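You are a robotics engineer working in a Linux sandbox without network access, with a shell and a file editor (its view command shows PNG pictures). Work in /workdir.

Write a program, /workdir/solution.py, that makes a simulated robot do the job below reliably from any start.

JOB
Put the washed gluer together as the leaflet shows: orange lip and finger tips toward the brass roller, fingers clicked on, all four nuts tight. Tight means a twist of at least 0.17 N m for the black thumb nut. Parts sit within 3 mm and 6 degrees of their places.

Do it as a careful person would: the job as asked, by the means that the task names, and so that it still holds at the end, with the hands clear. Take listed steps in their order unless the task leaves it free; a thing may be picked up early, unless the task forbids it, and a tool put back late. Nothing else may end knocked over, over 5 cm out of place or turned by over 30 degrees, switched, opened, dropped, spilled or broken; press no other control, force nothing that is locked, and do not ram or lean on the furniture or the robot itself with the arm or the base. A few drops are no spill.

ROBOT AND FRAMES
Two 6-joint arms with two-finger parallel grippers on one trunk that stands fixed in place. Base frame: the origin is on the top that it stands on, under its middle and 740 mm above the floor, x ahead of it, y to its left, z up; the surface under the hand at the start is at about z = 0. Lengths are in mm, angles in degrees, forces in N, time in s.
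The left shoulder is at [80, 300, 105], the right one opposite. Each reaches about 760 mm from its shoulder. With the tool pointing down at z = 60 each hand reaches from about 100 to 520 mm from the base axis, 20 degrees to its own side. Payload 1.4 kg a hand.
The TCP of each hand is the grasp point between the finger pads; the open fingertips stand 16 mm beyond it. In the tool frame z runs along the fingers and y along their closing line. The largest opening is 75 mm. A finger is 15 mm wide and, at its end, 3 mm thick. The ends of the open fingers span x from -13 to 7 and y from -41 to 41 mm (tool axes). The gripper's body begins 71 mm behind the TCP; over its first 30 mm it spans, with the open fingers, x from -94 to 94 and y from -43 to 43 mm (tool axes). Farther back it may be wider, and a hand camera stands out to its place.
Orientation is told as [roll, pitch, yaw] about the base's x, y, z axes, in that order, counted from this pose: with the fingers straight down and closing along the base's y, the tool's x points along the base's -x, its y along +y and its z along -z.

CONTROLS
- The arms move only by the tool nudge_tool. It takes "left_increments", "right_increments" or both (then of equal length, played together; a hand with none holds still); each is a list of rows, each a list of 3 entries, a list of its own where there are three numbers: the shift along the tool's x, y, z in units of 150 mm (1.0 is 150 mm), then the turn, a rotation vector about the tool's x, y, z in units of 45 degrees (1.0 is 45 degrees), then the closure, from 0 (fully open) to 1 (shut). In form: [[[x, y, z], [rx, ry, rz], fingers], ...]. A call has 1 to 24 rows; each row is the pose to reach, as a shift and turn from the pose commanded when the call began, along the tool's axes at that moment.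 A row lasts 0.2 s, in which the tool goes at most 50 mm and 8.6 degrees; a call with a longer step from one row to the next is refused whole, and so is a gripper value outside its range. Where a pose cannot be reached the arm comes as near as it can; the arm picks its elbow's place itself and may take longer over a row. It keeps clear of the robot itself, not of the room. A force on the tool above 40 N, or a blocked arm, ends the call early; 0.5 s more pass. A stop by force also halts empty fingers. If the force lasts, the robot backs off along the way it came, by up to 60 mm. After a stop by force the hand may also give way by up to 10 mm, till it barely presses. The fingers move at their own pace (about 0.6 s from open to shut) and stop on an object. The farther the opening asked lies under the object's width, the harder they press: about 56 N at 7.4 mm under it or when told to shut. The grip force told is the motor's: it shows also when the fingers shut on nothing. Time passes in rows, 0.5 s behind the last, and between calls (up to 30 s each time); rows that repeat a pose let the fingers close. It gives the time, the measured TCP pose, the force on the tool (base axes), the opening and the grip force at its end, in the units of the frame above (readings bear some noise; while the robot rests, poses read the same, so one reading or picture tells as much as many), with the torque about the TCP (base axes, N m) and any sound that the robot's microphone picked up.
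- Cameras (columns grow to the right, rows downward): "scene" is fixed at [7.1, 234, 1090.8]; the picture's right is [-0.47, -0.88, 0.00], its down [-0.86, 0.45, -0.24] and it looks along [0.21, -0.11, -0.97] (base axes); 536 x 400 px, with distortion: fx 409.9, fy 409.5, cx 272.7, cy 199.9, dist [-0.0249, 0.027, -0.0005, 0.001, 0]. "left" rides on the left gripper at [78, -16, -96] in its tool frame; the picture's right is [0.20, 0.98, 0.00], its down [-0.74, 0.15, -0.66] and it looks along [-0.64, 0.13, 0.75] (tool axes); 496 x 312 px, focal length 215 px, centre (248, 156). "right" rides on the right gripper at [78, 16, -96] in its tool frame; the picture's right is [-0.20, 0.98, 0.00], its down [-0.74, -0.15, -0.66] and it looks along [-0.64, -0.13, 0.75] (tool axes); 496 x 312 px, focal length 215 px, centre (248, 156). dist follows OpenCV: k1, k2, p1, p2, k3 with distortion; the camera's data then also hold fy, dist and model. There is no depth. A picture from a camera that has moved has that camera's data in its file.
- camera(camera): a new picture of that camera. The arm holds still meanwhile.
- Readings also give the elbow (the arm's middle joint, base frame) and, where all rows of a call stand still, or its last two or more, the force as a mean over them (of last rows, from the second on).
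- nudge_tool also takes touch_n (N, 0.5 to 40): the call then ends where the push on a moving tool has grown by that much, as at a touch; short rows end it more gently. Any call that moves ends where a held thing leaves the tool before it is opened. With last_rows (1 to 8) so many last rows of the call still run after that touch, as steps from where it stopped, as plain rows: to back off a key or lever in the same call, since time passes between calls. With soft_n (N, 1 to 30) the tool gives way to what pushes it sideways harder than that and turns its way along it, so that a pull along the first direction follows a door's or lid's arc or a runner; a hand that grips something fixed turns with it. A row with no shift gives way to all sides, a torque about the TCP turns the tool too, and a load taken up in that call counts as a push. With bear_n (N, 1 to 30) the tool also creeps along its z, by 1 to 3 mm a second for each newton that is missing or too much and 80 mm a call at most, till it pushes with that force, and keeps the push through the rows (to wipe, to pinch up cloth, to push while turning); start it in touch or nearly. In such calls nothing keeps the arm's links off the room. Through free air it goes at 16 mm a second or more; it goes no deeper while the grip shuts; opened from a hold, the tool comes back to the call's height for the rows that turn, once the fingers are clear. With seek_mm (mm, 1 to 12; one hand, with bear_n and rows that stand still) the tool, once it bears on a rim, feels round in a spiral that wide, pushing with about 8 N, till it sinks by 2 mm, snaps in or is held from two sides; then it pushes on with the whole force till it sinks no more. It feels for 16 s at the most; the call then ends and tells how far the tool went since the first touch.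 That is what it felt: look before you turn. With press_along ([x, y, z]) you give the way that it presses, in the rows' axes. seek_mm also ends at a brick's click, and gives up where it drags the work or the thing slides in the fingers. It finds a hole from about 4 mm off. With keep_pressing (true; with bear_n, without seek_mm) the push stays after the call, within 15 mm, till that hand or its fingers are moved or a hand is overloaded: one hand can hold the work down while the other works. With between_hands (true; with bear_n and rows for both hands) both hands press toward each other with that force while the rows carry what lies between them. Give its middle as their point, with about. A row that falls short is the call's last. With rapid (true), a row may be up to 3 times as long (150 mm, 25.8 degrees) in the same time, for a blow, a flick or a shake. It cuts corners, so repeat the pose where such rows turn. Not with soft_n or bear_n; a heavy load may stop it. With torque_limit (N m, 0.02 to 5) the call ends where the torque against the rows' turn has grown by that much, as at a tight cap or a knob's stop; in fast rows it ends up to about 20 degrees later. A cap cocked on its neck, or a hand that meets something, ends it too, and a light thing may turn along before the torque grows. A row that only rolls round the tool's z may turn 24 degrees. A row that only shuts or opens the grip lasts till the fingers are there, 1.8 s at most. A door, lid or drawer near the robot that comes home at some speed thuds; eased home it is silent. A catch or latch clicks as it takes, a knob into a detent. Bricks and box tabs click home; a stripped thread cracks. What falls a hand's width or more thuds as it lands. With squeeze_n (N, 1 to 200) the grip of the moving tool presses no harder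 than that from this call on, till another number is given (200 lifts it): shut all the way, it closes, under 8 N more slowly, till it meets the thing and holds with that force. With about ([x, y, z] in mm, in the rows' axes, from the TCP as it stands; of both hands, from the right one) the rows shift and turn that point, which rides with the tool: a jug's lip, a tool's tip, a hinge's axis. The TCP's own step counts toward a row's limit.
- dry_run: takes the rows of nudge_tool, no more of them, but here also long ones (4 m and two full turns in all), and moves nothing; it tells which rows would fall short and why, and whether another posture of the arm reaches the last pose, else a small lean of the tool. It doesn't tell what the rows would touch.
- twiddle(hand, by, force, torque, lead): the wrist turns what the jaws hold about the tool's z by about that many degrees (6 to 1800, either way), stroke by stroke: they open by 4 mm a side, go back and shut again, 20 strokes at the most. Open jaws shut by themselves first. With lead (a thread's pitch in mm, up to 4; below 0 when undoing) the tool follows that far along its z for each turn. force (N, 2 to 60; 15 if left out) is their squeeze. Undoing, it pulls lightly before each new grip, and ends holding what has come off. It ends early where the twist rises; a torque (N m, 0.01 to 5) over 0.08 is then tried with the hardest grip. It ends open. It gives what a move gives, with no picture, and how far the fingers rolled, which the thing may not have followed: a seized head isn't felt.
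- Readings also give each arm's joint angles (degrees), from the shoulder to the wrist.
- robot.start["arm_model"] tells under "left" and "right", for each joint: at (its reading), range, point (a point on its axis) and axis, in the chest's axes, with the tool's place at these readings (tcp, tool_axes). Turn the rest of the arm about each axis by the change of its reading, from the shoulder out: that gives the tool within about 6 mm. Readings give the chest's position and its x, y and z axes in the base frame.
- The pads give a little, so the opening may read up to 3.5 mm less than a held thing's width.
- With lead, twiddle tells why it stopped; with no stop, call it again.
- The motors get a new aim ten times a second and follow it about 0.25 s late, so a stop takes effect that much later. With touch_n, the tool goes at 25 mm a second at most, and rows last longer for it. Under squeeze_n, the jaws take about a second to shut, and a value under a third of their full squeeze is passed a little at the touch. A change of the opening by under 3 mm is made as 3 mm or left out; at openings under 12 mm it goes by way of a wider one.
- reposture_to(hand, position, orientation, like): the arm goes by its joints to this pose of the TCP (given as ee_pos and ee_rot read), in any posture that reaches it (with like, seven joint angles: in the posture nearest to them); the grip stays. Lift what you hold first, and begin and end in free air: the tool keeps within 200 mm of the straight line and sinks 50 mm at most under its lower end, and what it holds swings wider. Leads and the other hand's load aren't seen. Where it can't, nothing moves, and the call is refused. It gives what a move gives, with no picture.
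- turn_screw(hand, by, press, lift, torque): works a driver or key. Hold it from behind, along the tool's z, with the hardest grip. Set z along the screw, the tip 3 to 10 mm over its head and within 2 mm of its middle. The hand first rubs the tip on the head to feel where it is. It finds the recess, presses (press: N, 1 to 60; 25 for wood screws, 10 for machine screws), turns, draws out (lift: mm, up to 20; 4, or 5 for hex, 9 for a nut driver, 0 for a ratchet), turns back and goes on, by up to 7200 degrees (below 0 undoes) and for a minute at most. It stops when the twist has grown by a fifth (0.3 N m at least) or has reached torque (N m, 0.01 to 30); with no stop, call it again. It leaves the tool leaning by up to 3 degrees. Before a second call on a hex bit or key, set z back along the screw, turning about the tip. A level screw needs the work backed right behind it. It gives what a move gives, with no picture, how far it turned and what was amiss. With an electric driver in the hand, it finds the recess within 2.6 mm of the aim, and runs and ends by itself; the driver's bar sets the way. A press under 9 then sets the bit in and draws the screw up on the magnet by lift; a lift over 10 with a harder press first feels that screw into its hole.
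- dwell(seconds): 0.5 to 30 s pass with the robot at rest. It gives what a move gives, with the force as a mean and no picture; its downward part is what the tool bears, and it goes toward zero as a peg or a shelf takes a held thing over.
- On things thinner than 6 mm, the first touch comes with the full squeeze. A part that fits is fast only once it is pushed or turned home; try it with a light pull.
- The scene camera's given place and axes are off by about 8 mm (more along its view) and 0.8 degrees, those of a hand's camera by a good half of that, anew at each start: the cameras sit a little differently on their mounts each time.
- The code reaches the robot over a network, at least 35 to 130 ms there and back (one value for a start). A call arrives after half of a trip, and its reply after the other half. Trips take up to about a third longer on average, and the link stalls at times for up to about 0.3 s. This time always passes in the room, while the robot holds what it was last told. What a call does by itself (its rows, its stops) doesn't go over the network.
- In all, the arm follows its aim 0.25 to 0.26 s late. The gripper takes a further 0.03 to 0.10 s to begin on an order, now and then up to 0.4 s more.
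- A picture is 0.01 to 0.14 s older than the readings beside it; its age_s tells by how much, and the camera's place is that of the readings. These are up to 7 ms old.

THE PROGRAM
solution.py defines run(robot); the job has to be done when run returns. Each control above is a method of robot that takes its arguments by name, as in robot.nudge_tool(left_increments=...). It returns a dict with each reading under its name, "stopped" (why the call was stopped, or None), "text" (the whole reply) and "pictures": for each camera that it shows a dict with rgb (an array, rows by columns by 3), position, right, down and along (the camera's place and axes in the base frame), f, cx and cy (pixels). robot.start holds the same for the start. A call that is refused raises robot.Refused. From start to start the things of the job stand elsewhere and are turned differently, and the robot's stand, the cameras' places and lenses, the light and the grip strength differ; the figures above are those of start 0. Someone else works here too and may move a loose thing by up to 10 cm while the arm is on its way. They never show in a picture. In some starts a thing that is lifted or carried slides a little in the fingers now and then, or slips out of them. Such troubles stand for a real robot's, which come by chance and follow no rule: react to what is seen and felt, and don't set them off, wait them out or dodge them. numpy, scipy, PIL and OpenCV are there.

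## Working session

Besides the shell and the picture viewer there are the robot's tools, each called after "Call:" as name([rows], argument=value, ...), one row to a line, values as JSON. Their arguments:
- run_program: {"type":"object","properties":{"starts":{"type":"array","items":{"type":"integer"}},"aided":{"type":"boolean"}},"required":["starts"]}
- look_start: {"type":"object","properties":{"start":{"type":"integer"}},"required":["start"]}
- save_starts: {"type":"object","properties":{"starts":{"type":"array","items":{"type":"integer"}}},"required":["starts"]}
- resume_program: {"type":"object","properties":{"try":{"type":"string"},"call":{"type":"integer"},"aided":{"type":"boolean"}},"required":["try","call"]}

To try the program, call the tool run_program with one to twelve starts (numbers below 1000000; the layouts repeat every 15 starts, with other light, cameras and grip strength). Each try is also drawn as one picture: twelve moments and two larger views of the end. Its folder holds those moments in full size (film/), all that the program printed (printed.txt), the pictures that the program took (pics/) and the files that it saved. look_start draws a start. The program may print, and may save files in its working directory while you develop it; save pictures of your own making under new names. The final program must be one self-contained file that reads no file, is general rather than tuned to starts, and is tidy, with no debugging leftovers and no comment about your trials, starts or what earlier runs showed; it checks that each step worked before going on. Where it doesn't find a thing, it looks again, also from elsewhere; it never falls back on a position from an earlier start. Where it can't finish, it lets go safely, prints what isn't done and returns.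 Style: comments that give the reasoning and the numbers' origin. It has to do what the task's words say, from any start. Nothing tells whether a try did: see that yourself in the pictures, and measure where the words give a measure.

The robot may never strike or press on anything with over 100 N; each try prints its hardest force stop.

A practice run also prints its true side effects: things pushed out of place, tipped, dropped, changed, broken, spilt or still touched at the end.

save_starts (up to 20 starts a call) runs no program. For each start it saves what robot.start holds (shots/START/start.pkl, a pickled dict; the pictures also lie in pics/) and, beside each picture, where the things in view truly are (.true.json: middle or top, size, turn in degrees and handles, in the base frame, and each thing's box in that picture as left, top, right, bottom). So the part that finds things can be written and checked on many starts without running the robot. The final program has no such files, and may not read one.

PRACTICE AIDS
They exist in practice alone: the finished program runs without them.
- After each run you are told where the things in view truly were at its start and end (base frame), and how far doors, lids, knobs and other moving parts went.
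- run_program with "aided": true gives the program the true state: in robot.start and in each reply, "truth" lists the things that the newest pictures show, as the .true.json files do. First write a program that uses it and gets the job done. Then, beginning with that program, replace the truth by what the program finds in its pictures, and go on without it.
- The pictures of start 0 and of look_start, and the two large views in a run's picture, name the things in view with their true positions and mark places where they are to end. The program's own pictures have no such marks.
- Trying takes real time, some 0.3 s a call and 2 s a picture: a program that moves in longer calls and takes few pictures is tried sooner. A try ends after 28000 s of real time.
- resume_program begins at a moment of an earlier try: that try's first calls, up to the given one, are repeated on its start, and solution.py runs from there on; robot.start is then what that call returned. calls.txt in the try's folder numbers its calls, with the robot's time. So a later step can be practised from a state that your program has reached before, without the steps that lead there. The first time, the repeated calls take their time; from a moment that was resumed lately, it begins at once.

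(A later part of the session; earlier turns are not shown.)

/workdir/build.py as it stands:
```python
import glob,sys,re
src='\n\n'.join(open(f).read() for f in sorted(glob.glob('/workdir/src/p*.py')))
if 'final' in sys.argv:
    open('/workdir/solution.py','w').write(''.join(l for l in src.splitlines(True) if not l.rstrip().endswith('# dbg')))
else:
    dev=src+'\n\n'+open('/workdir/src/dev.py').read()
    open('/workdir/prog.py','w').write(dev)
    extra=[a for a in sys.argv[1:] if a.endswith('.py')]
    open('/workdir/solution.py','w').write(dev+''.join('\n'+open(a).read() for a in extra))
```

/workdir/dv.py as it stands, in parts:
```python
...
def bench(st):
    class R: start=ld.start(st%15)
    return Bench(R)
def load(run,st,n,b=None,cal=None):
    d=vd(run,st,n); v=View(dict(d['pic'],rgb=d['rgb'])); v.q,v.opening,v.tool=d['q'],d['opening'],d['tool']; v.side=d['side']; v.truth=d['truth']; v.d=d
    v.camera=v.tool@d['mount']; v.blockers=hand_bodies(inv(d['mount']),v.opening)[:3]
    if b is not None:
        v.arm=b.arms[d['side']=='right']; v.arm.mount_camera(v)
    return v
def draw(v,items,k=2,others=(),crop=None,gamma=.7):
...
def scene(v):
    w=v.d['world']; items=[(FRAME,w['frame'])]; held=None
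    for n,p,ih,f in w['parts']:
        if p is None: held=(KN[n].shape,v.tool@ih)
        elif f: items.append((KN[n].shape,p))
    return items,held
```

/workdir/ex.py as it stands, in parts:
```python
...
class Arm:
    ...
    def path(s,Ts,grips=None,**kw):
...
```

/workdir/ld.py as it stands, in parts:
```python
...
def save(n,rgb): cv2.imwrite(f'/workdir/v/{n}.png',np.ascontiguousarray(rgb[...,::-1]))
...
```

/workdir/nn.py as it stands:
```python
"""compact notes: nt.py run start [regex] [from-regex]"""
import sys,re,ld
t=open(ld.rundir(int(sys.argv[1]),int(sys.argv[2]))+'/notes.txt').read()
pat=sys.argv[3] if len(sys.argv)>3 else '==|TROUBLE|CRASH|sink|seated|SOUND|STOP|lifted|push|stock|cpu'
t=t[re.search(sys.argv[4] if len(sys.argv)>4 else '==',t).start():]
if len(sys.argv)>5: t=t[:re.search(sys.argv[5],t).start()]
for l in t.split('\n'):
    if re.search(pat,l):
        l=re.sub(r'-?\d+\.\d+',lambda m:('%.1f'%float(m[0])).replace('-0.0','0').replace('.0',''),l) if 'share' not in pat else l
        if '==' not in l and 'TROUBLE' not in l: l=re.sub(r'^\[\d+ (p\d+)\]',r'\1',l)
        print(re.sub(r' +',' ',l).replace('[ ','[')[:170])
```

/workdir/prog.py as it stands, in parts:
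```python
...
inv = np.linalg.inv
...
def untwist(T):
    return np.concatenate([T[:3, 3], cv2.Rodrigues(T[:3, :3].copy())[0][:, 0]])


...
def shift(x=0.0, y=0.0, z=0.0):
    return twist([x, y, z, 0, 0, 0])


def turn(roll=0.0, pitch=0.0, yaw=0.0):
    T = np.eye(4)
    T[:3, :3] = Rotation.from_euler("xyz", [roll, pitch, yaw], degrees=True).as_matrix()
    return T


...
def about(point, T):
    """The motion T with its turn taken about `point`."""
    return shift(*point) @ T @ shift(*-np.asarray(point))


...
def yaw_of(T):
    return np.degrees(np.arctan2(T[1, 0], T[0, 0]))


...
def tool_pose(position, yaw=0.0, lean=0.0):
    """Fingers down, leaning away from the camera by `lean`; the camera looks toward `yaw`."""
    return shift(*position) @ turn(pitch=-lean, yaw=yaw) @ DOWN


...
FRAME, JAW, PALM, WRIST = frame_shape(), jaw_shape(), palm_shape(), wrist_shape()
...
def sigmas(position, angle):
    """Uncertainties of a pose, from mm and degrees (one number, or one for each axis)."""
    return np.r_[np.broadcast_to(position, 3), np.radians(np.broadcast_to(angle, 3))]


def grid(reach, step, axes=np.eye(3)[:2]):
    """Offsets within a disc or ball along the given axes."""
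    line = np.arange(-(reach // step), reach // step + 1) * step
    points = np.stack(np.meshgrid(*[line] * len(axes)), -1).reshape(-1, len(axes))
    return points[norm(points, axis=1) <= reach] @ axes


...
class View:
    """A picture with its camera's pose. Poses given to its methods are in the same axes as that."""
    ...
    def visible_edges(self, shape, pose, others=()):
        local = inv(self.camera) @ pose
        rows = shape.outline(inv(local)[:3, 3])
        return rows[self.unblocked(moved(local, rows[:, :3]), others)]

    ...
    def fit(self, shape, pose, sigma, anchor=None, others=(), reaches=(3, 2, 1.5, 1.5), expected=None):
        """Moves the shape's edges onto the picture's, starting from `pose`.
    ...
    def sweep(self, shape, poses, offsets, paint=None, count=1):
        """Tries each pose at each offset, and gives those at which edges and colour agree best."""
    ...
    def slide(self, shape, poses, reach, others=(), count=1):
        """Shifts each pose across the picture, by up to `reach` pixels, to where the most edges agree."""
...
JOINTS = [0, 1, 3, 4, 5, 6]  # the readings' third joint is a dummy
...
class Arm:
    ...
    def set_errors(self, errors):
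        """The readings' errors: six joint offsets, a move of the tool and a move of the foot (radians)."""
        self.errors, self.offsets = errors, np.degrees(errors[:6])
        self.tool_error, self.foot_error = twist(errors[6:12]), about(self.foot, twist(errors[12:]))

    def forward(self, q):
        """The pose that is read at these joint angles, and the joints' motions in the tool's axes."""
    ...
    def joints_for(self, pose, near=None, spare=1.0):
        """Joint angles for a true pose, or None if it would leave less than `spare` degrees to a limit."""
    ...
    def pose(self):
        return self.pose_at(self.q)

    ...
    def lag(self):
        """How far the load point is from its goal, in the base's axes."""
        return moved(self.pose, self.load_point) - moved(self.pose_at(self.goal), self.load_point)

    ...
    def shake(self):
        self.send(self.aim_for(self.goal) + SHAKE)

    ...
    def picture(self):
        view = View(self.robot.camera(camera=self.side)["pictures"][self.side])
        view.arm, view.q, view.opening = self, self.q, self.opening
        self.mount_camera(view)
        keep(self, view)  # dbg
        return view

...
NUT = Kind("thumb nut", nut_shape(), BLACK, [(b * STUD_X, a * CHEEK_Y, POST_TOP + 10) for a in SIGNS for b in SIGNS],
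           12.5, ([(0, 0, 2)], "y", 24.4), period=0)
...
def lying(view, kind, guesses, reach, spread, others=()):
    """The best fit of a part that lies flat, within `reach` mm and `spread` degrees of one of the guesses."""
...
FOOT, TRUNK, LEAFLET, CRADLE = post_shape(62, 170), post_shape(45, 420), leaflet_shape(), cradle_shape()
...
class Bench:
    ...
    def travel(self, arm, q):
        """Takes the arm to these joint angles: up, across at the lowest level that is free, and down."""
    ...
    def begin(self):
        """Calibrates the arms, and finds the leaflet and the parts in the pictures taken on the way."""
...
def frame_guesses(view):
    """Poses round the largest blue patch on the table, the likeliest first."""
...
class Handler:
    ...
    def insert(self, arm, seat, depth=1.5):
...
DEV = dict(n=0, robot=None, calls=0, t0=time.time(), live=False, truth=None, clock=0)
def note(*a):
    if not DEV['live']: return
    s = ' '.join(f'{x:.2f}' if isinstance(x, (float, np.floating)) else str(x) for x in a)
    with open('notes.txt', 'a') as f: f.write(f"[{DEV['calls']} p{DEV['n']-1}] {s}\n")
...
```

View /workdir/v/a.png

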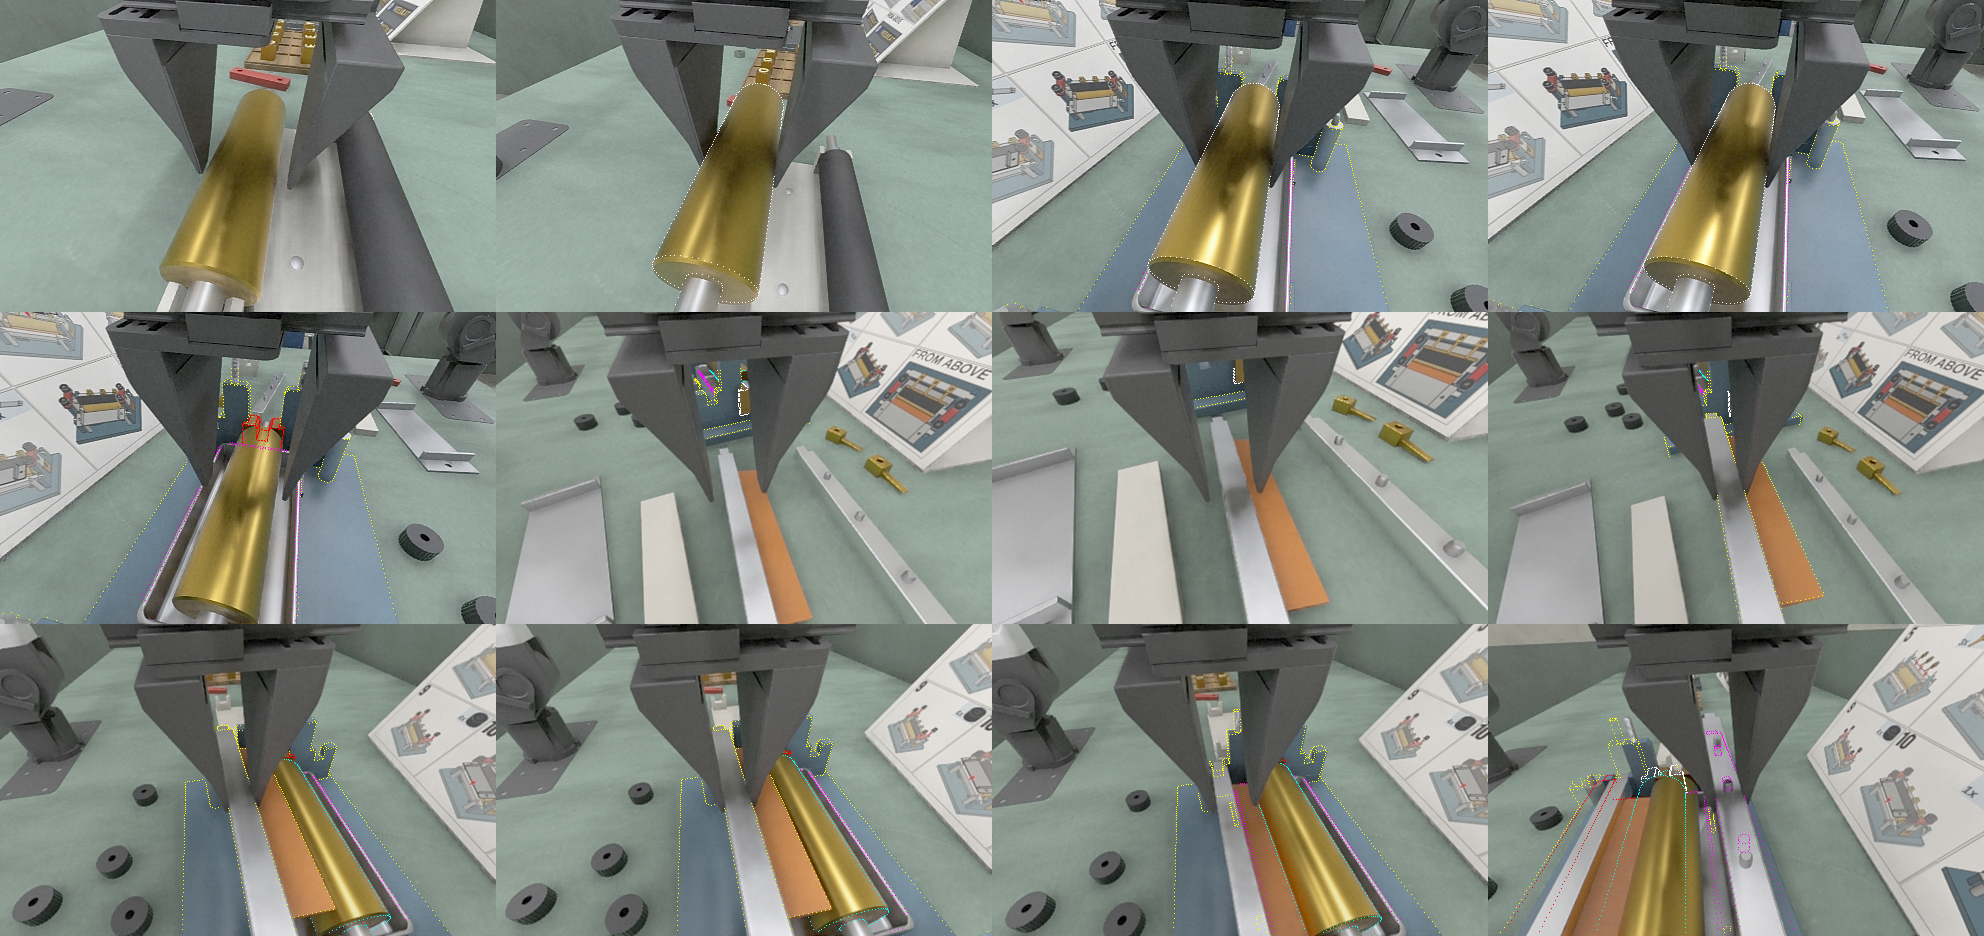

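```bash
cd /workdir && export OMP_NUM_THREADS=1 && cat > t20.py <<'EOF'
from dv import *
import sys
run,st=int(sys.argv[1]),int(sys.argv[2])
for n in map(int,sys.argv[3:]):
    v=load(run,st,n); items,held=scene(v); F=items[0][1]; best=None
    H=[held] if held else []
    cands=[]
    for yaw in range(-6,7,2):
        cands+=v.sweep(FRAME,[F@turn(yaw=yaw)],grid(40,2.0),count=1)
    fits=[v.fit(FRAME,p,sigmas((5,5,.5),(.2,.2,2)),others=H+[(s,p@inv(F)@q) for s,q in items[1:]],reaches=(4,3,2,1.5,1.5)) for p in cands+[F]]
    f=max(fits,key=lambda f:f.share); print(n,'%.2f (%.2f)'%(f.share,fits[-1].share),f.count,untwist(inv(F)@f.pose)*U)
EOF
python3 t20.py 19 23 67 68 69 70 71 72 73 75 76 78 81; grep -n "" runs/019_start23/calls.txt | sed -n '305,316p' | cut -c1-150
```

```text
67 0.75 (0.74) 358 [ 0.54 -0.77 -0.02  0.   -0.02 -0.27]
68 0.86 (0.86) 277 [ 1.67  0.57 -0.25  0.15 -0.32 -0.05]
69 0.78 (0.73) 125 [ 5.58  2.73  0.04  0.11 -0.11 -1.49]
70 0.86 (0.86) 269 [ 3.36  0.71  0.06 -0.06 -0.21 -0.28]
71 0.92 (0.24) 235 [11.22 -1.63  0.19  0.02 -0.25 -0.46]
72 0.83 (0.83) 107 [ 2.11 -0.46 -0.02 -0.02 -0.15 -0.09]
73 0.89 (0.66) 279 [ 3.33  1.04  0.55 -0.04 -0.14 -0.34]
75 0.86 (0.86) 266 [ 2.89  1.06  0.27  0.04 -0.11 -0.42]
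76 0.91 (0.20) 199 [ 9.67 -3.41  0.05  0.02 -0.28 -1.41]
78 0.80 (0.71) 255 [ 3.28  0.18  0.29 -0.04 -0.19 -0.25]
81 0.93 (0.20) 230 [13.51 -2.57  0.43  0.03 -0.38 -0.63]
305:305 492.4 s nudge_tool
306:306 495.6 s nudge_tool
307:307 495.7 s camera
308:308 496.7 s dry_run
309:309 501.8 s nudge_tool
310:310 504.2 s nudge_tool
311:311 506.4 s nudge_tool
312:312 508.6 s nudge_tool
313:313 510.9 s nudge_tool
314:314 513.2 s nudge_tool
315:315 513.3 s camera
316:316 514.7 s nudge_tool
```

```bash
cd /workdir && export OMP_NUM_THREADS=1 && grep -E ' p(64|65|70|75|80)\] +go|errors|frame right' runs/019_start23/notes.txt | head -24 | sed 's/  */ /g' | cut -c1-330; python3 - <<'EOF'
from dv import *
for n in (65,68,70,71,72,76):
    v=load(19,23,n); print(n,v.q.round(1),v.tool[:3,3].round(1))
ims=[]
for n in (66,71):
    v=load(19,23,n); items,held=scene(v); ims.append(draw(v,[(LEAFLET,v.d['world']['leaflet'][0])]+items[:1],k=2))
save('a',tiles(ims,2))
EOF
```

```text
[64 p20] frame right 0.85 1080 [ 6.67 19.3 17.16 4.31 -1.52 0.3 ]
[67 p21] frame right 0.86 1305 [ 3.2 -2.4 -2.29 0.14 0.25 -0.07]
[70 p22] frame right 0.82 1163 [-0.65 -0.12 -0.16 -0.07 -0.24 0.15]
[73 p23] frame right 0.85 1050 [ 0.71 1.76 0.43 0.38 -0.07 0.01]
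[76 p24] frame right 0.85 1120 [ 1.18 -0.76 0.72 0.1 0.01 0.02]
[79 p25] frame right 0.83 1181 [ 0.87 -1.8 -0.73 -0.01 0.1 -0.24]
[82 p26] frame right 0.83 1055 [-0.11 -0.81 0.42 -0.01 -0.14 -0.03]
[106 p33] frame right 0.85 1091 [-1.18 0.11 0.13 -0.04 0.05 0.07]
[106 p33] frame right 0.86 1306 [ 0.64 -0.16 0.11 0.07 0.07 -0.08]
[106 p33] frame right 0.81 1162 [-0.27 0.21 0.01 -0.04 -0.03 0.13]
[106 p33] frame right 0.85 1052 [-0.05 0.7 -0.3 0.13 -0.02 0.05]
[106 p33] frame right 0.85 1121 [ 0.14 0.42 0.37 0.02 -0.02 0.06]
[106 p33] frame right 0.83 1182 [ 0.46 -0.99 -0.55 -0. 0.09 -0.19]
[106 p33] frame right 0.83 1055 [ 0.05 -0.55 0.31 -0.02 -0.11 -0.02]
[106 p33] frame right 0.00 0 
[106 p33] frame right 0.00 0 
[106 p33] frame right 0.00 0 
[106 p33] frame right 0.86 441 [-2.65 -2.26 -2.15 -0.23 0.36 0.06]
[106 p33] frame right 0.84 443 [-2.36 -1.75 -2.12 -0.58 0.33 0.16]
[106 p33] frame right 0.83 1179 [-1.06 -0.83 -1.71 -0.33 0.28 0.02]
[106 p33] frame right 0.86 584 [-0.84 -0.05 -2.1 -0.28 0.36 0.01]
[106 p33] frame right 0.86 1085 [-0.82 0.26 0.53 -0.07 0.01 0.03]
[106 p33] frame right 0.86 1285 [ 0.98 0.28 0.66 0.22 0.04 -0.14]
[106 p33] frame right 0.82 1163 [ 0.14 0.49 0.42 0.09 -0.16 0.09]
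65 [ 58.9  39.5  54.1  75.9  85.3 -31.3] [290.7  59.2 104.4]
68 [ 17.5   6.6 110.   53.7  76.  -65.7] [ 348.4 -209.6   64.6]
70 [ 17.2   7.  109.5  53.9  75.7 -65.5] [ 350.1 -209.6   65.1]
71 [ 47.2  53.6  31.3  79.7  79.2 -42.4] [391.7  56.3  95.5]
72 [ 23.6  13.2 105.1  59.3  85.1 -59.4] [ 340.9 -204.6   55.9]
76 [ 47.2  52.7  33.1  78.3  79.  -42.1] [391.5  57.1  94.5]
```

View /workdir/v/a.png

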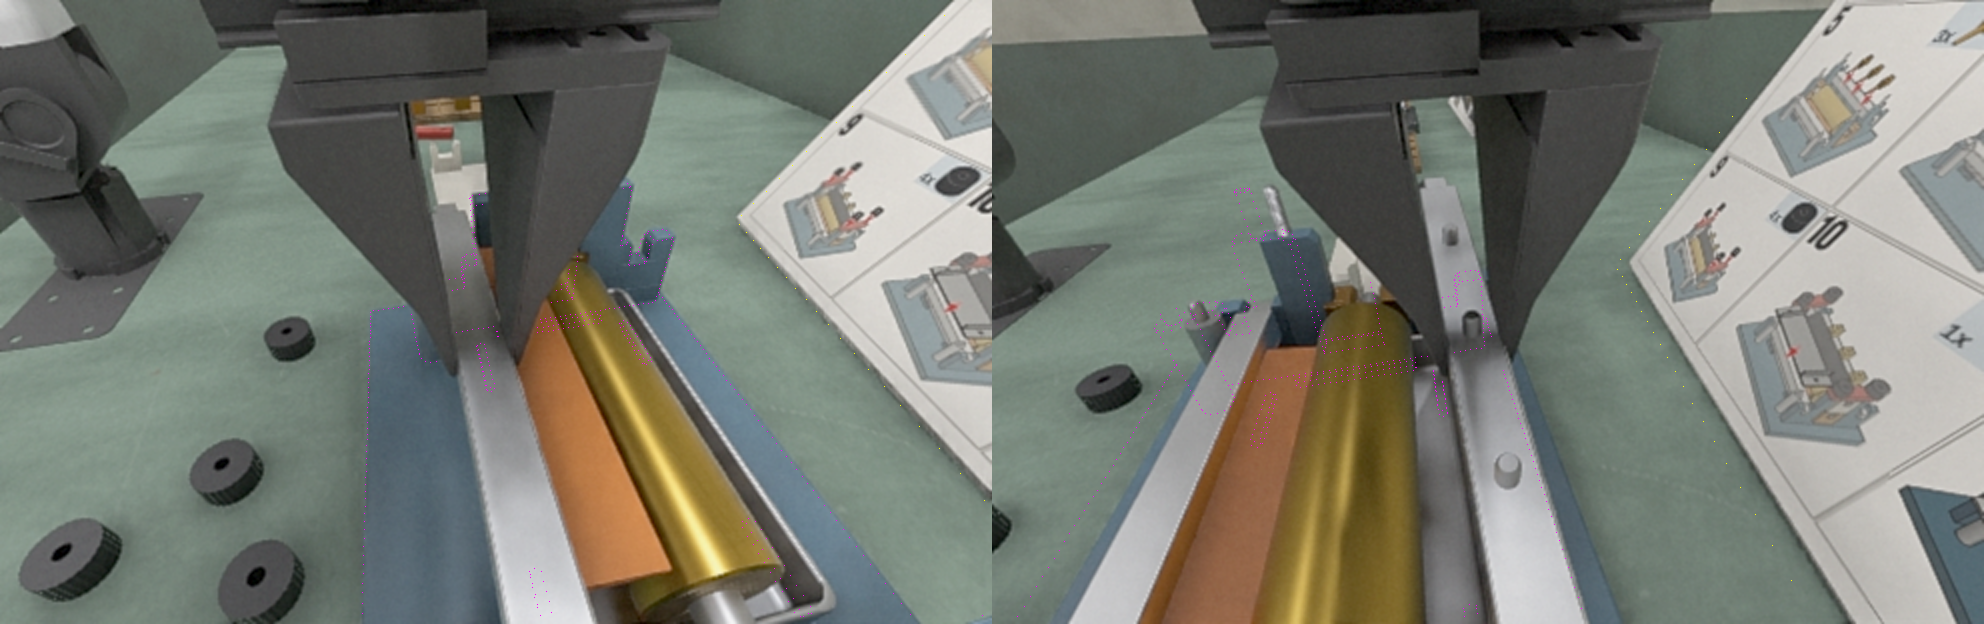

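```bash
cd /workdir && export OMP_NUM_THREADS=1 && grep -E ' p(70|75|80|71)\] +go|errors' runs/019_start23/notes.txt | sed 's/  */ /g' | cut -c1-330; python3 - <<'EOF'
from dv import *
for n in (66,70,71,76,81):
    v=load(19,23,n)
    for a,p,ih,f in v.d['world']['parts']:
        if a=='thumb nut' and len(v.visible_edges(NUT.shape,p))>60:
            f=lying(v,NUT,[p],25,0); print(n,p[:2,3].round(),'%.2f'%f.share,(f.pose[:3,3]-p[:3,3]).round(1))
EOF
sed -n '309,316p' runs/019_start23/calls.txt | head -3; ls runs/019_start23
```

```text
[106 p33] errors [ 0.74 0.79 0.19 2.44 0.36 -4.19 -0.23 0.24 -1.01 -0.06 0.16 0.06 -0.14 -1.77 -1.05 0.3 -0.91 -0.06] [-0.6 0.21 -0.83 5.09 0.45 0.3 -0.8 -0.37 -1.17 0.19 0.19 0.06 0.14 1.77 -8. -0.49 -0.79 -0.03] [340.07 57.92 0. 0. 0. -0.6 ]
[314 p70] go 4 [1.55 1.21 2.53] -7.85 [ 0.12 -0.27 0.12 0.82 0.19 0.17]
[343 p75] go 4 [1.4 1.97 2.91] -8.94 [-0.04 -0.23 -0.13 1.18 0.93 0.1 ]
[375 p80] go 4 [3.27 3.73 3.66] -9.91 [-0.03 -0.26 -0.31 1.5 0.83 0.17]
66 [203.  38.] 0.95 [ 0.7 -0.1  0.4]
66 [181.  87.] 0.98 [-0.2  0.1  0.2]
66 [195. 167.] 0.98 [ 0.3  1.3 -0.2]
66 [131.  62.] 0.98 [ 0.8 -0.2  0.4]
70 [203.  38.] 0.95 [ 2.8  1.7 -0.2]
70 [181.  87.] 0.85 [ 2.8  0.4 -0.4]
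70 [195. 167.] 0.82 [ 3.4  1.3 -0.3]
70 [131.  62.] 0.92 [ 3.9 -0.1 -0.4]
71 [195. 167.] 0.98 [12.4 -0.6 -0.3]
76 [195. 167.] 0.98 [12.6 -1.9 -0.3]
81 [195. 167.] 0.98 [15.  -1.2 -0.3]
309 501.8 s nudge_tool
310 504.2 s nudge_tool
311 506.4 s nudge_tool
calls.txt
film
film.png
notes.txt
pics
printed.txt
solution.py
views
```

```bash
cd /workdir && export OMP_NUM_THREADS=1 && cat > t21.py <<'EOF'
from dv import *
import sys
run,st=int(sys.argv[1]),int(sys.argv[2]); b=bench(st)
for n in map(int,sys.argv[3:]):
    v=load(run,st,n); items,held=scene(v); F=items[0][1]; arm=b.arms[v.side=='right']; arm.set_errors(v.d['errors'])
    H=[held] if held else []
    cands=[]
    for yaw in range(-4,5,2): cands+=v.sweep(FRAME,[F@turn(yaw=yaw)],grid(20,2.0),count=1)
    fits=[v.fit(FRAME,p,sigmas(5,2),v.tool,others=H+[(s,p@inv(F)@q) for s,q in items[1:]],reaches=(4,3,2,1.5,1.5,1.5)) for p in cands+[F]]
    f=max(fits,key=lambda f:f.share); true=F@inv(f.pose)@v.tool
    q=arm.joints_for(true,v.q,-20)
    print(n,'%.2f'%f.share,f.count,v.q.round(0),(true[:3,3]-v.tool[:3,3]).round(1),(q-v.q).round(1))
EOF
python3 t21.py 19 23 65 66 67 68 70 71 75 76 81 82 83 84 85 86 87 88;  python3 nn.py 19 23 '==|TROUBLE|STOP| go|frame' 'p82\]' | cut -c1-120 | tail -22
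```

```text
65 0.92 233 [ 59.  40.  54.  76.  85. -31.] [ 0.2 -0.1 -1. ] [-0.   0.3 -0.3  0.2 -0.1 -0.2]
66 0.94 231 [ 59.  38.  57.  74.  85. -31.] [-0.1  0.2 -1.2] [-0.   0.2  0.  -0.  -0.1 -0.2]
67 0.74 358 [ 58.  38.  55.  75.  84. -31.] [-0.5  0.6  0.1] [ 0.1  0.1 -0.2  0.1 -0.  -0.2]
68 0.89 261 [ 17.   7. 110.  54.  76. -66.] [-1.8 -0.3  0.8] [ 0.   0.2 -0.4  0.8  0.   0.3]
70 0.85 265 [ 17.   7. 110.  54.  76. -66.] [-1.8 -0.9 -0.5] [-0.2 -0.1  0.2  0.3 -0.2 -0.4]
71 0.91 235 [ 47.  54.  31.  80.  79. -42.] [-10.5   2.1  -0.7] [ 1.  -3.1  5.9 -2.7 -0.2  0.5]
75 0.88 252 [ 17.   7. 110.  54.  76. -65.] [-2. -1. -1.] [-0.2 -0.1  0.4  0.1 -0.2 -0.2]
76 0.91 199 [ 47.  53.  33.  78.  79. -42.] [-9.   4.6 -0.6] [ 1.  -0.9  1.7 -0.5 -0.4 -0.4]
81 0.93 230 [ 47.  54.  30.  80.  79. -42.] [-12.5   3.1  -1.2] [ 1.1 -3.4  6.6 -3.  -0.4  0.5]
82 0.97 89 [ 23.  13. 107.  59.  84. -60.] [-1.3  9.9  0.6] [ 2.3  1.9 -2.2  1.8  0.9  1.4]
83 0.80 275 [ 17.   6. 110.  54.  76. -65.] [-0.5  0.3  0.6] [ 0.2  0.4 -0.6  0.8  0.3 -0.3]
84 0.90 118 [ 17.   8. 118.  44.  76. -65.] [5.3 1.2 6.4] [ 0.9  2.3 -4.2  4.   1.6 -1.4]
85 0.91 254 [ 18.   6. 110.  54.  76. -64.] [-2.1 -0.9 -0.6] [-0.1 -0.3  0.5  0.  -0.2 -0.2]
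86 0.89 187 [ 47.  52.  31.  80.  79. -42.] [-9.8  1.8  1.9] [ 0.9 -2.3  3.9 -1.4 -0.1  0.3]
87 0.25 245 [ 47.  52.  34.  78.  78. -42.] [  3.4 -12.8   0. ] [-1.4 -3.8  7.  -3.4  0.1  1. ]
88 0.28 197 [ 47.  53.  33.  79.  79. -42.] [-6.7 -0.3  0.2] [ 0.5 -4.   7.4 -3.9 -0.3 -0.5]
p82 go 4 [-1.1 0.2 -1.3] -2.5 [-0.1 -0.7 -0.4 0.4 0.8 0]
[389 p82] == peg bar ('right', (0, 0, 3), 180, 14) True [390.1 57.4 40.8 0. 0. 179.4 ]
p83 go 0 [-0.4 0.2 -0.6] 0.1 [0 0 0 0 -0. 0. ]
p84 go 0 [0.6 0.3 0.7] 1.4 [0 0 0 -0. 0 -0. ]
p85 go 4 [1.3 3.3 14.7] -19.3 [-0.1 0 0.2 -0.6 0.1 -0.3]
p86 frame 0.2 228 [0.4 -0.4 -0.7 0.1 0 -0.1]
p86 go 4 [0 1.7 5.4] -30.7 [-0.3 0.2 -0.1 -0.6 0.8 -0.6]
p87 frame 0.2 223 [0.3 -0.5 -0.9 0. 0 -0.1]
p87 go 4 [0.7 2.3 4.5 ] -37 [-0.5 0.4 -0.6 -0.4 1.5 -1.1]
p88 frame 0.2 223 [0.6 -0.7 -1.2 0.1 0 -0.1]
p88 STOP right stopped in row 3 (right hand): the force on the tool passed its limit at 43 N (the readings are from afte
[420 p88] TROUBLE stopped in row 3 (right hand): the force on the tool passed its limit at 43 N (the readings are from a
p88 STOP right stopped in row 14 (right hand): the force on the tool passed its limit at 62 N (the readings are from aft
 File "solution.py", line 807, in go
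 note('TROUBLE', e); h.recover()
```

```bash
cd /workdir && export OMP_NUM_THREADS=1 && cat > t22.py <<'EOF'
from dv import *
b=bench(23); arm=b.arms[1]; ref=None
for n in (20,21,22,23,24,25,26,65,66,68,70,71,76,81,86):
    v=load(19,23,n); told=View(dict(v.d['pic'],rgb=v.rgb)).camera
    m=inv(arm.forward(v.q)[0])@told
    ref=m if ref is None else ref
    print(n,v.q.round(0),(untwist(m@inv(ref))*U).round(1),(v.camera[:3,3]-told[:3,3]).round(1))
EOF
python3 t22.py; python3 - <<'EOF'
import sys; sys.path.insert(0,'/workdir')
from dv import *
for run,st,ns in ((17,19,(81,82)),(18,17,(78,79))):
  for n in ns:
    v=load(run,st,n); print(run,st,n,v.q.round(0),v.tool[:3,3].round())
EOF
for s in 19 15; do python3 nn.py 19 $s '==|frame|end f|sink' '== peg' '== brass f' | cut -c1-120; done
```

```text
20 [55.  6. 88. 66. 91.  2.] [0. 0. 0. 0. 0. 0.] [0.4 0.4 0.2]
21 [ 37.  13.  77.  76.  74. -56.] [ 0.4  0.3  0.   0.1  0.  -0.1] [-2.   0.3 -5.7]
22 [ 46.  18.  72.  81.  81. -56.] [ 0.7  0.6  0.4 -0.  -0.   0. ] [-9.7 -1.9 -2.2]
23 [54. 26. 66. 66. 92. 12.] [-0.2 -0.2  0.1  0.  -0.  -0. ] [-3.1 -8.  -5.7]
24 [ 69.  23.  67.  74. 109.  59.] [-0.6 -0.4  0.5 -0.   0.   0. ] [  1.  -11.8 -11.7]
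25 [ 65.  17.  74.  77. 103.  62.] [-0.8  0.   0.  -0.  -0.   0. ] [ -1.5 -11.  -12.2]
26 [47. 20. 72. 76. 89.  1.] [-0.  -1.4  0.  -0.1 -0.   0.1] [-4.3 -6.1 -2.8]
65 [ 59.  40.  54.  76.  85. -31.] [ 0.9  0.1  0.3  0.1  0.  -0. ] [-2.  -6.8 -2.3]
66 [ 59.  38.  57.  74.  85. -31.] [ 0.3  0.2  0.6  0.1 -0.   0. ] [-2.  -7.3 -2.1]
68 [ 17.   7. 110.  54.  76. -66.] [ 0.7  0.2  0.1 -0.  -0.  -0. ] [-9.4 -1.1 -2.1]
70 [ 17.   7. 110.  54.  76. -66.] [ 0.6  0.2 -0.   0.1 -0.  -0.1] [-9.3 -1.2 -2.1]
71 [ 47.  54.  31.  80.  79. -42.] [0.8 0.1 0.  0.  0.  0. ] [-5.  -7.2 -3. ]
76 [ 47.  53.  33.  78.  79. -42.] [ 0.2  0.3 -0.1  0.1 -0.  -0.1] [-4.8 -7.7 -3.3]
81 [ 47.  54.  30.  80.  79. -42.] [ 0.3  0.9  0.1 -0.   0.  -0.1] [-4.4 -7.8 -3.3]
86 [ 47.  52.  31.  80.  79. -42.] [ 0.6  0.2  0.1 -0.  -0.  -0. ] [-5.2 -7.4 -3.2]
17 19 81 [ 43.  50.  41.  76.  72. -44.] [400.  58.  94.]
17 19 82 [ 43.  48.  45.  73.  72. -44.] [401.  57.  85.]
18 17 78 [ 45.  49.  42.  75.  76. -45.] [403.  51.  91.]
18 17 79 [ 45.  48.  43.  73.  77. -44.] [403.  50.  89.]
== peg bar ('right', (0, 0, 3), 0, 21) True [400.7 62.3 40.8 0. 0. 0.5]
p73 frame 0.6 220 [0.1 -0. -0.2 0 -0.2 -0.2]
p74 frame 0.7 215 [-0.3 -0.2 -0.8 0.1 -0.3 0.1]
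p75 frame 0.6 215 [-0.8 0.3 -0.5 0.7 -0.2 -0.2]
p75 end first -1 0.5,3.1,14.8,3.4 0.8,0.7,14.4,3.9 0.5,1.2,13,0.8 0,1.5,13.3,0.7
p75 sink -0.2,1.5,5.9 0,1.7,1.4 1.1,1.1,0.5
p76 frame 0.8 294 [-0.5 0.3 0.3 0.1 -0.4 0.2]
== peg bar ('right', (0, 0, 3), 180, 14) True [405.7 43.5 40.8 0. 0. 177]
p65 frame 0.4 189 [-0.6 -0.2 0.1 0 -0.1 0]
p66 frame 0.3 172 [-0.3 0.1 0.3 0.1 0 0.1]
[296 p67] == peg bar ('right', (0, 0, 3), 180, 14) True [405.7 43.5 40.8 0. 0. 177]
p71 frame 0.3 226 [1.1 -0.7 -0.6 0.1 0 -0.1]
p72 frame 0.3 190 [0.7 -0.3 -0.3 0 0 0]
[333 p73] == peg bar ('right', (0, 0, 3), 180, 14) True [405.7 43.5 40.8 0. 0. 177]
p77 frame 0.4 230 [0.3 -0.7 -0.4 -0.1 0 -0.1]
p78 frame 0.4 231 [-0.1 0.3 0.1 0 -0. 0.2]
p78 end first 1 0.3,-2.4,13.2,-3.4 -0.4,-1.6,13.6,-4.3 -0.1,-2.1,13.6,-1.4 -0.9,-1.6,12.1,-0.8
p78 sink -1.1,-1.5,2.9 -0.4,-2.5,1.7 -0.8,-2.3,1.2 -1.3,-1.3,0.1
p79 frame 0.4 271 [-1.4 1.1 1.7 -0.2 0 0.1]
```

```bash
cd /workdir && export OMP_NUM_THREADS=1 && python3 t21.py 19 15 60 61 65 66 71 72 77 78 79; python3 nn.py 19 15 '==|TROUBLE|STOP| go|held' '== peg' '== brass f' | cut -c1-120 | head -24
```

```text
60 0.85 227 [ 60.  39.  56.  74.  89. -30.] [ 0.9 -0.7 -0.7] [-0.2  0.7 -0.9  0.8 -0.1 -0. ]
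61 0.73 352 [ 59.  39.  55.  75.  88. -30.] [ 0.7 -0.4 -0.3] [-0.1  0.3 -0.4  0.3 -0.2 -0.3]
65 0.78 194 [ 47.  60.  20.  83.  81. -42.] [-7.9  0.4 -0.7] [ 0.8 -7.4 14.6 -7.7  0.3  0.6]
66 0.69 224 [ 48.  59.  24.  82.  81. -41.] [-8.5 -6.4 -2. ] [ -0.1 -10.7  20.8 -11.7  -0.4   1.6]
71 0.66 221 [ 47.  57.  24.  82.  81. -42.] [-10.8  -5.4  -0.6] [ 0.5 -7.1 13.5 -6.3  0.8  2.7]
72 0.73 192 [ 48.  62.  18.  83.  81. -41.] [-7.6 -1.8 -0.8] [ 0.5 -9.3 18.3 -9.8  0.2  0.5]
77 0.88 219 [ 47.  56.  28.  82.  81. -42.] [-5.3 -1.2 -1.2] [ 0.3 -1.7  3.5 -1.2 -0.   0.1]
78 0.89 218 [ 48.  55.  29.  81.  82. -42.] [-4.  -0.5 -1.5] [ 0.3 -0.2  0.8  0.3  0.   0. ]
79 0.61 328 [ 47.  56.  26.  82.  81. -42.] [-8.3 -3.4  0.9] [ 0.7 -3.2  5.9 -2.   1.3  2.1]
== peg bar ('right', (0, 0, 3), 180, 14) True [405.7 43.5 40.8 0. 0. 177]
p62 go 0 [0.1 -0.5 -0.1] 0 [-0. 0 0 0 0 -0. ]
p63 go 0 [0.9 -0.1 -0.1] 1.5 [-0. 0 0 -0. 0 0]
p64 held SLID 68/79 [0.6 0.3 0.6 0.2 -0.4 0]
p64 go 4 [13.5 11.2 -1.9] -2.7 [0.1 -1.5 0.8 1.5 -0.1 0]
p65 held 78/82 [-0.1 -0.1 -0.1 0 0 -0.3]
p65 go 4 [5.8 5.5 -13.4] -0.8 [0 1.4 -1.5 1.5 -0.1 -0.1]
p66 held SLID 69/82 [-0.5 0.2 -3.5 0.3 -0.1 -0.3]
[285 p66] TROUBLE the way is out of reach
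p67 held 67/74 [0.3 0 0 0.1 -0.3 -0.1]
p67 go 2 [-0.1 0 -0.1] 2.2 [0. 0.7 -0.6 0.6 -0.1 0]
[296 p67] == peg bar ('right', (0, 0, 3), 180, 14) True [405.7 43.5 40.8 0. 0. 177]
p68 go 0 [0.3 0.2 0.2] 0 [0 0 0 0 0 0]
p69 go 0 [0.6 -0.2 -0.1] 1.5 [0 0 0 0 0 -0. ]
p70 held 71/80 [-0.1 0.2 0 0 0.1 -0.1]
p70 go 4 [8.4 5.1 4.4] -0.3 [0.1 -0.6 0.2 1.5 -0.3 -0.1]
p71 held SLID 66/79 [0.5 0.3 -2.1 0.1 0.1 -0.6 ]
p71 go 4 [12.4 14.9 -4.9] -2.6 [0.1 -0.6 -1 1.5 -0.1 -0.1 ]
p72 held 76/81 [0.1 0 0. 0 -0.2 -0.1]
[320 p72] TROUBLE the way is out of reach
p73 held 73/78 [0.2 -0.2 0 0.1 -0.5 0.1]
p73 go 4 [-1.4 -0.6 -0.6] -2.1 [0.1 -0.8 -0.6 0.2 -0.2 0.1]
[333 p73] == peg bar ('right', (0, 0, 3), 180, 14) True [405.7 43.5 40.8 0. 0. 177]
p74 go 2 [0.3 0.3 -0.8] 0.2 [0 0 0 0 -0.1 0]
```

```bash
cd /workdir && export OMP_NUM_THREADS=1 && cat > e4.py <<'EOF'
@guarded
def run(robot):
    b = Bench(robot); h = Handler(b)
    DEV['world'] = lambda: dict(frame=b.frame, parts=[], leaflet=[p for _, p in b.leaflet])
    b.begin(); arm = b.arms[1]
    for yaw, lean, z in ((90, 14, 125), (47, 14, 125)):
      for x in (-40, -10, 10, 25, 35, 45, 55, 65, 75, 85, 95):
        tool = b.frame @ tool_pose((x, 0, z), yaw, lean)
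        q = arm.joints_for(tool, spare=1)
        if q is None: continue
        try:
            b.travel(arm, q); arm.shake()
        except Trouble as e: note(x, e); continue
        v = arm.picture(); r = DEV['reply']
        cands = v.sweep(FRAME, [b.frame @ turn(yaw=y) for y in (-2, 0, 2)], grid(16, 2.0), count=3)
        f = max([v.fit(FRAME, p, sigmas(5, 2), v.tool, reaches=(4, 3, 2, 1.5, 1.5, 1.5)) for p in cands + [b.frame]], key=lambda f: f.share)
        true = b.frame @ inv(f.pose) @ v.tool
        note('X', x, f.share, 'q', arm.q.round(0), 'motor-q', (np.array(r['right_joint angles'])[JOINTS] - arm.q).round(1), 'err', (true[:3, 3] - v.tool[:3, 3]).round(1), 'lag', arm.lag.round(1), 'F', r['right_wrist_force'])
EOF
python3 build.py e4.py
```

```text
(no output)
```

Call:
run_program(starts=[23])

```text
start 23: the program ran to its end; ended at 169 s after 142 calls; force stops 0; side effects: none; picture: runs/020_start23/film.png
truly, at the start (base frame, mm): bronze bearing middle [184.0, 416.0, 15.0], turned -67.0 degrees; nylon bearing middle [279.0, -364.0, 16.0], turned -104.0 degrees; red cheek cap middle [304.0, 494.0, 5.0], turned -105.0 degrees; bronze bearing middle [261.0, 399.0, 15.0], turned -73.0 degrees; nylon bearing middle [425.0, -308.0, 16.0], turned -92.0 degrees; red cheek cap middle [161.0, -344.0, 5.0], turned -122.0 degrees; steel glue pan middle [203.0, 287.0, 12.0], turned -87.0 degrees; brass glue roller middle [324.0, 315.0, 25.0], turned -90.0 degrees; black rubber roller middle [396.0, 315.0, 25.0], turned -90.0 degrees; orange wiper bar middle [295.0, -178.0, 8.0], turned -100.0 degrees; peg bar middle [366.0, -205.0, 11.0], turned -97.0 degrees; steel feed plate middle [158.0, -146.0, 7.0], turned -81.0 degrees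; black thumb nut middle [208.0, 167.0, 7.0], turned -63.0 degrees; black thumb nut middle [195.0, 87.0, 7.0], turned -122.0 degrees; black thumb nut middle [219.0, 38.0, 7.0], turned -89.0 degrees; black thumb nut middle [146.0, 61.0, 7.0], turned -84.0 degrees
truly, at the end (base frame, mm): bronze bearing middle [184.0, 416.0, 15.0], turned -67.0 degrees; nylon bearing middle [279.0, -364.0, 16.0], turned -104.0 degrees; red cheek cap middle [304.0, 494.0, 5.0], turned -105.0 degrees; bronze bearing middle [261.0, 399.0, 15.0], turned -73.0 degrees; nylon bearing middle [425.0, -308.0, 16.0], turned -92.0 degrees; red cheek cap middle [161.0, -344.0, 5.0], turned -122.0 degrees; steel glue pan middle [203.0, 287.0, 12.0], turned -87.0 degrees; brass glue roller middle [324.0, 315.0, 25.0], turned -90.0 degrees; black rubber roller middle [396.0, 315.0, 25.0], turned -90.0 degrees; orange wiper bar middle [295.0, -178.0, 8.0], turned -100.0 degrees; peg bar middle [366.0, -205.0, 11.0], turned -97.0 degrees; steel feed plate middle [158.0, -146.0, 7.0], turned -81.0 degrees; black thumb nut middle [208.0, 167.0, 7.0], turned -63.0 degrees; black thumb nut middle [195.0, 87.0, 7.0], turned -122.0 degrees; black thumb nut middle [219.0, 38.0, 7.0], turned -89.0 degrees; black thumb nut middle [146.0, 61.0, 7.0], turned -84.0 degrees
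```

```bash
cd /workdir && grep -E '\] (X|-?[0-9]+ )|CRASH|STOP' runs/020_start23/notes.txt | sed 's/^\[[0-9]* p[0-9]*\] *//; s/  */ /g' | cut -c1-170
```

```text
X -40 0.86 q [ 56. 34. 58. 71. 81. -33.] motor-q [ 0. 0.2 -0.2 0.2 -0. -0. ] err [ 0. -0.4 0.8] lag [ 0.5 -0.9 -0.3] F [-5.3, -6.9, -3.9]
X -10 0.85 q [ 53. 41. 48. 76. 80. -37.] motor-q [-0. -0. 0.1 -0.2 0. 0. ] err [-0.5 -0.2 -0.4] lag [ 1. -1.2 -2.3] F [-5.5, -6.3, -4.3]
X 10 0.86 q [ 51. 46. 38. 81. 80. -38.] motor-q [ 0.1 -0.1 0.2 -0.1 0. 0. ] err [-2.3 -1.4 -1.3] lag [-0.4 0.2 0.2] F [-6.7, -7.5, -4.8]
X 25 0.83 q [ 49. 54. 24. 82. 79. -40.] motor-q [ 0.1 -0.2 0.4 -0.2 0.1 0. ] err [-15.3 4.3 -3.3] lag [15.8 16.4 1.1] F [3.2, 5.4, 1.3]
X -40 0.83 q [56. 33. 59. 69. 90. 9.] motor-q [-0. -0.1 0. -0.1 0.1 0.1] err [-1.2 0.3 -1.4] lag [-0.3 0.1 1.2] F [4.5, 8.4, 4.5]
X -10 0.86 q [53. 39. 50. 72. 90. 5.] motor-q [-0. 0. -0.1 0.1 -0. -0. ] err [ 0.1 -0.6 -0.4] lag [1.1 0.4 1.1] F [-2.0, -3.3, -2.1]
X 10 0.87 q [51. 44. 43. 75. 89. 3.] motor-q [ 0. 0.1 -0.1 0.1 0. -0.1] err [-0.6 -0.5 -0.9] lag [ 0.2 0. -2.3] F [-2.2, -2.7, -2.5]
X 25 0.78 q [49. 49. 34. 79. 89. 2.] motor-q [ 0. -0.1 0.1 -0.1 -0.1 -0.1] err [-6.7 -0.3 -1.2] lag [ 0.3 -0.3 -1.3] F [-1.6, -1.1, -1.1]
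X 35 0.40 q [48. 54. 22. 82. 89. 1.] motor-q [-0. 0.1 -0.2 0.2 0. -0. ] err [-13.4 1.5 -0.5] lag [10. 7.7 1.9] F [-1.3, -2.1, -0.3]
```

```bash
cd /workdir; export OMP_NUM_THREADS=1 && cat > t23.py <<'EOF'
from dv import *
b=bench(21)
F=None
v=load(19,21,9); f=max([v.fit(FRAME,p,sigmas(15,5),v.tool,reaches=(8,8,6,6,5,4,3,2,1.5,1.5)) for g in frame_guesses(v)[:10] for p in v.slide(FRAME,[g],30)],key=lambda f:f.share); F=shift(*f.pose[:2,3])@turn(yaw=yaw_of(f.pose)); print(f.share,untwist(F)*U)
ims=[]
for n in (20,24,28):
    v=load(19,21,n); t=time.time()
    for name,depths,tilts,reach,count in (('a',(0,),(-5,0,5),36,4),('b',(-15,0,15),(-5,0,5),50,8),('c',(-20,0,20),(-6,-2,2,6),60,8)):
        poses=[shift(*v.camera[:3,2]*d)@about(v.tool[:3,3],turn(a,bb))@F@turn(yaw=y) for d in depths for a in tilts for bb in tilts for y in tilts]
        fits=[v.fit(FRAME,p,sigmas(15,5),v.tool,reaches=(8,8,6,6,5,4,3,2,1.5,1.5)) for p in v.slide(FRAME,poses,reach,count=count)]
        f=max(fits,key=lambda f:f.share); print(n,name,np.round([x.share for x in fits],2),untwist(inv(F)@f.pose)*U,'%.1f'%(time.time()-t)); t=time.time()
    ims.append(draw(v,[(FRAME,F),(FRAME,f.pose)],k=2))
save('a',tiles(ims[:2],2))
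EOF
python3 t23.py
```

```text
0.8915441176470589 [327.51  58.71   0.     0.     0.     0.4 ]
20 a [0.4  0.45 0.52 0.5 ] [32.9  -1.24  9.48  1.16 -3.97 -4.24] 0.4
20 b [0.56 0.64 0.63 0.5  0.46 0.53 0.47 0.44] [30.5   1.38  8.45  0.6   2.31 -1.96] 0.8
20 c [0.49 0.51 0.51 0.47 0.47 0.56 0.43 0.75] [38.75  4.71  2.9   2.58 -1.43 -3.  ] 1.4
24 a [0.43 0.54 0.45 0.56] [30.69  4.25  6.57  4.43 -4.48 -4.26] 0.3
24 b [0.84 0.55 0.72 0.58 0.47 0.52 0.53 0.53] [33.39  4.5   8.67  1.49 -1.03 -2.88] 0.8
24 c [0.5  0.51 0.45 0.48 0.57 0.69 0.51 0.83] [33.92  4.52  8.18  1.35 -1.11 -2.98] 1.4
28 a [0.53 0.53 0.45 0.47] [29.99  5.39  6.01  4.61 -4.48 -4.52] 0.4
28 b [0.73 0.59 0.82 0.55 0.56 0.49 0.48 0.54] [32.86  5.39  8.38  1.6  -0.93 -2.78] 0.8
28 c [0.52 0.52 0.45 0.54 0.73 0.46 0.64 0.87] [33.15  5.48  8.13  1.54 -0.92 -2.91] 1.4
```

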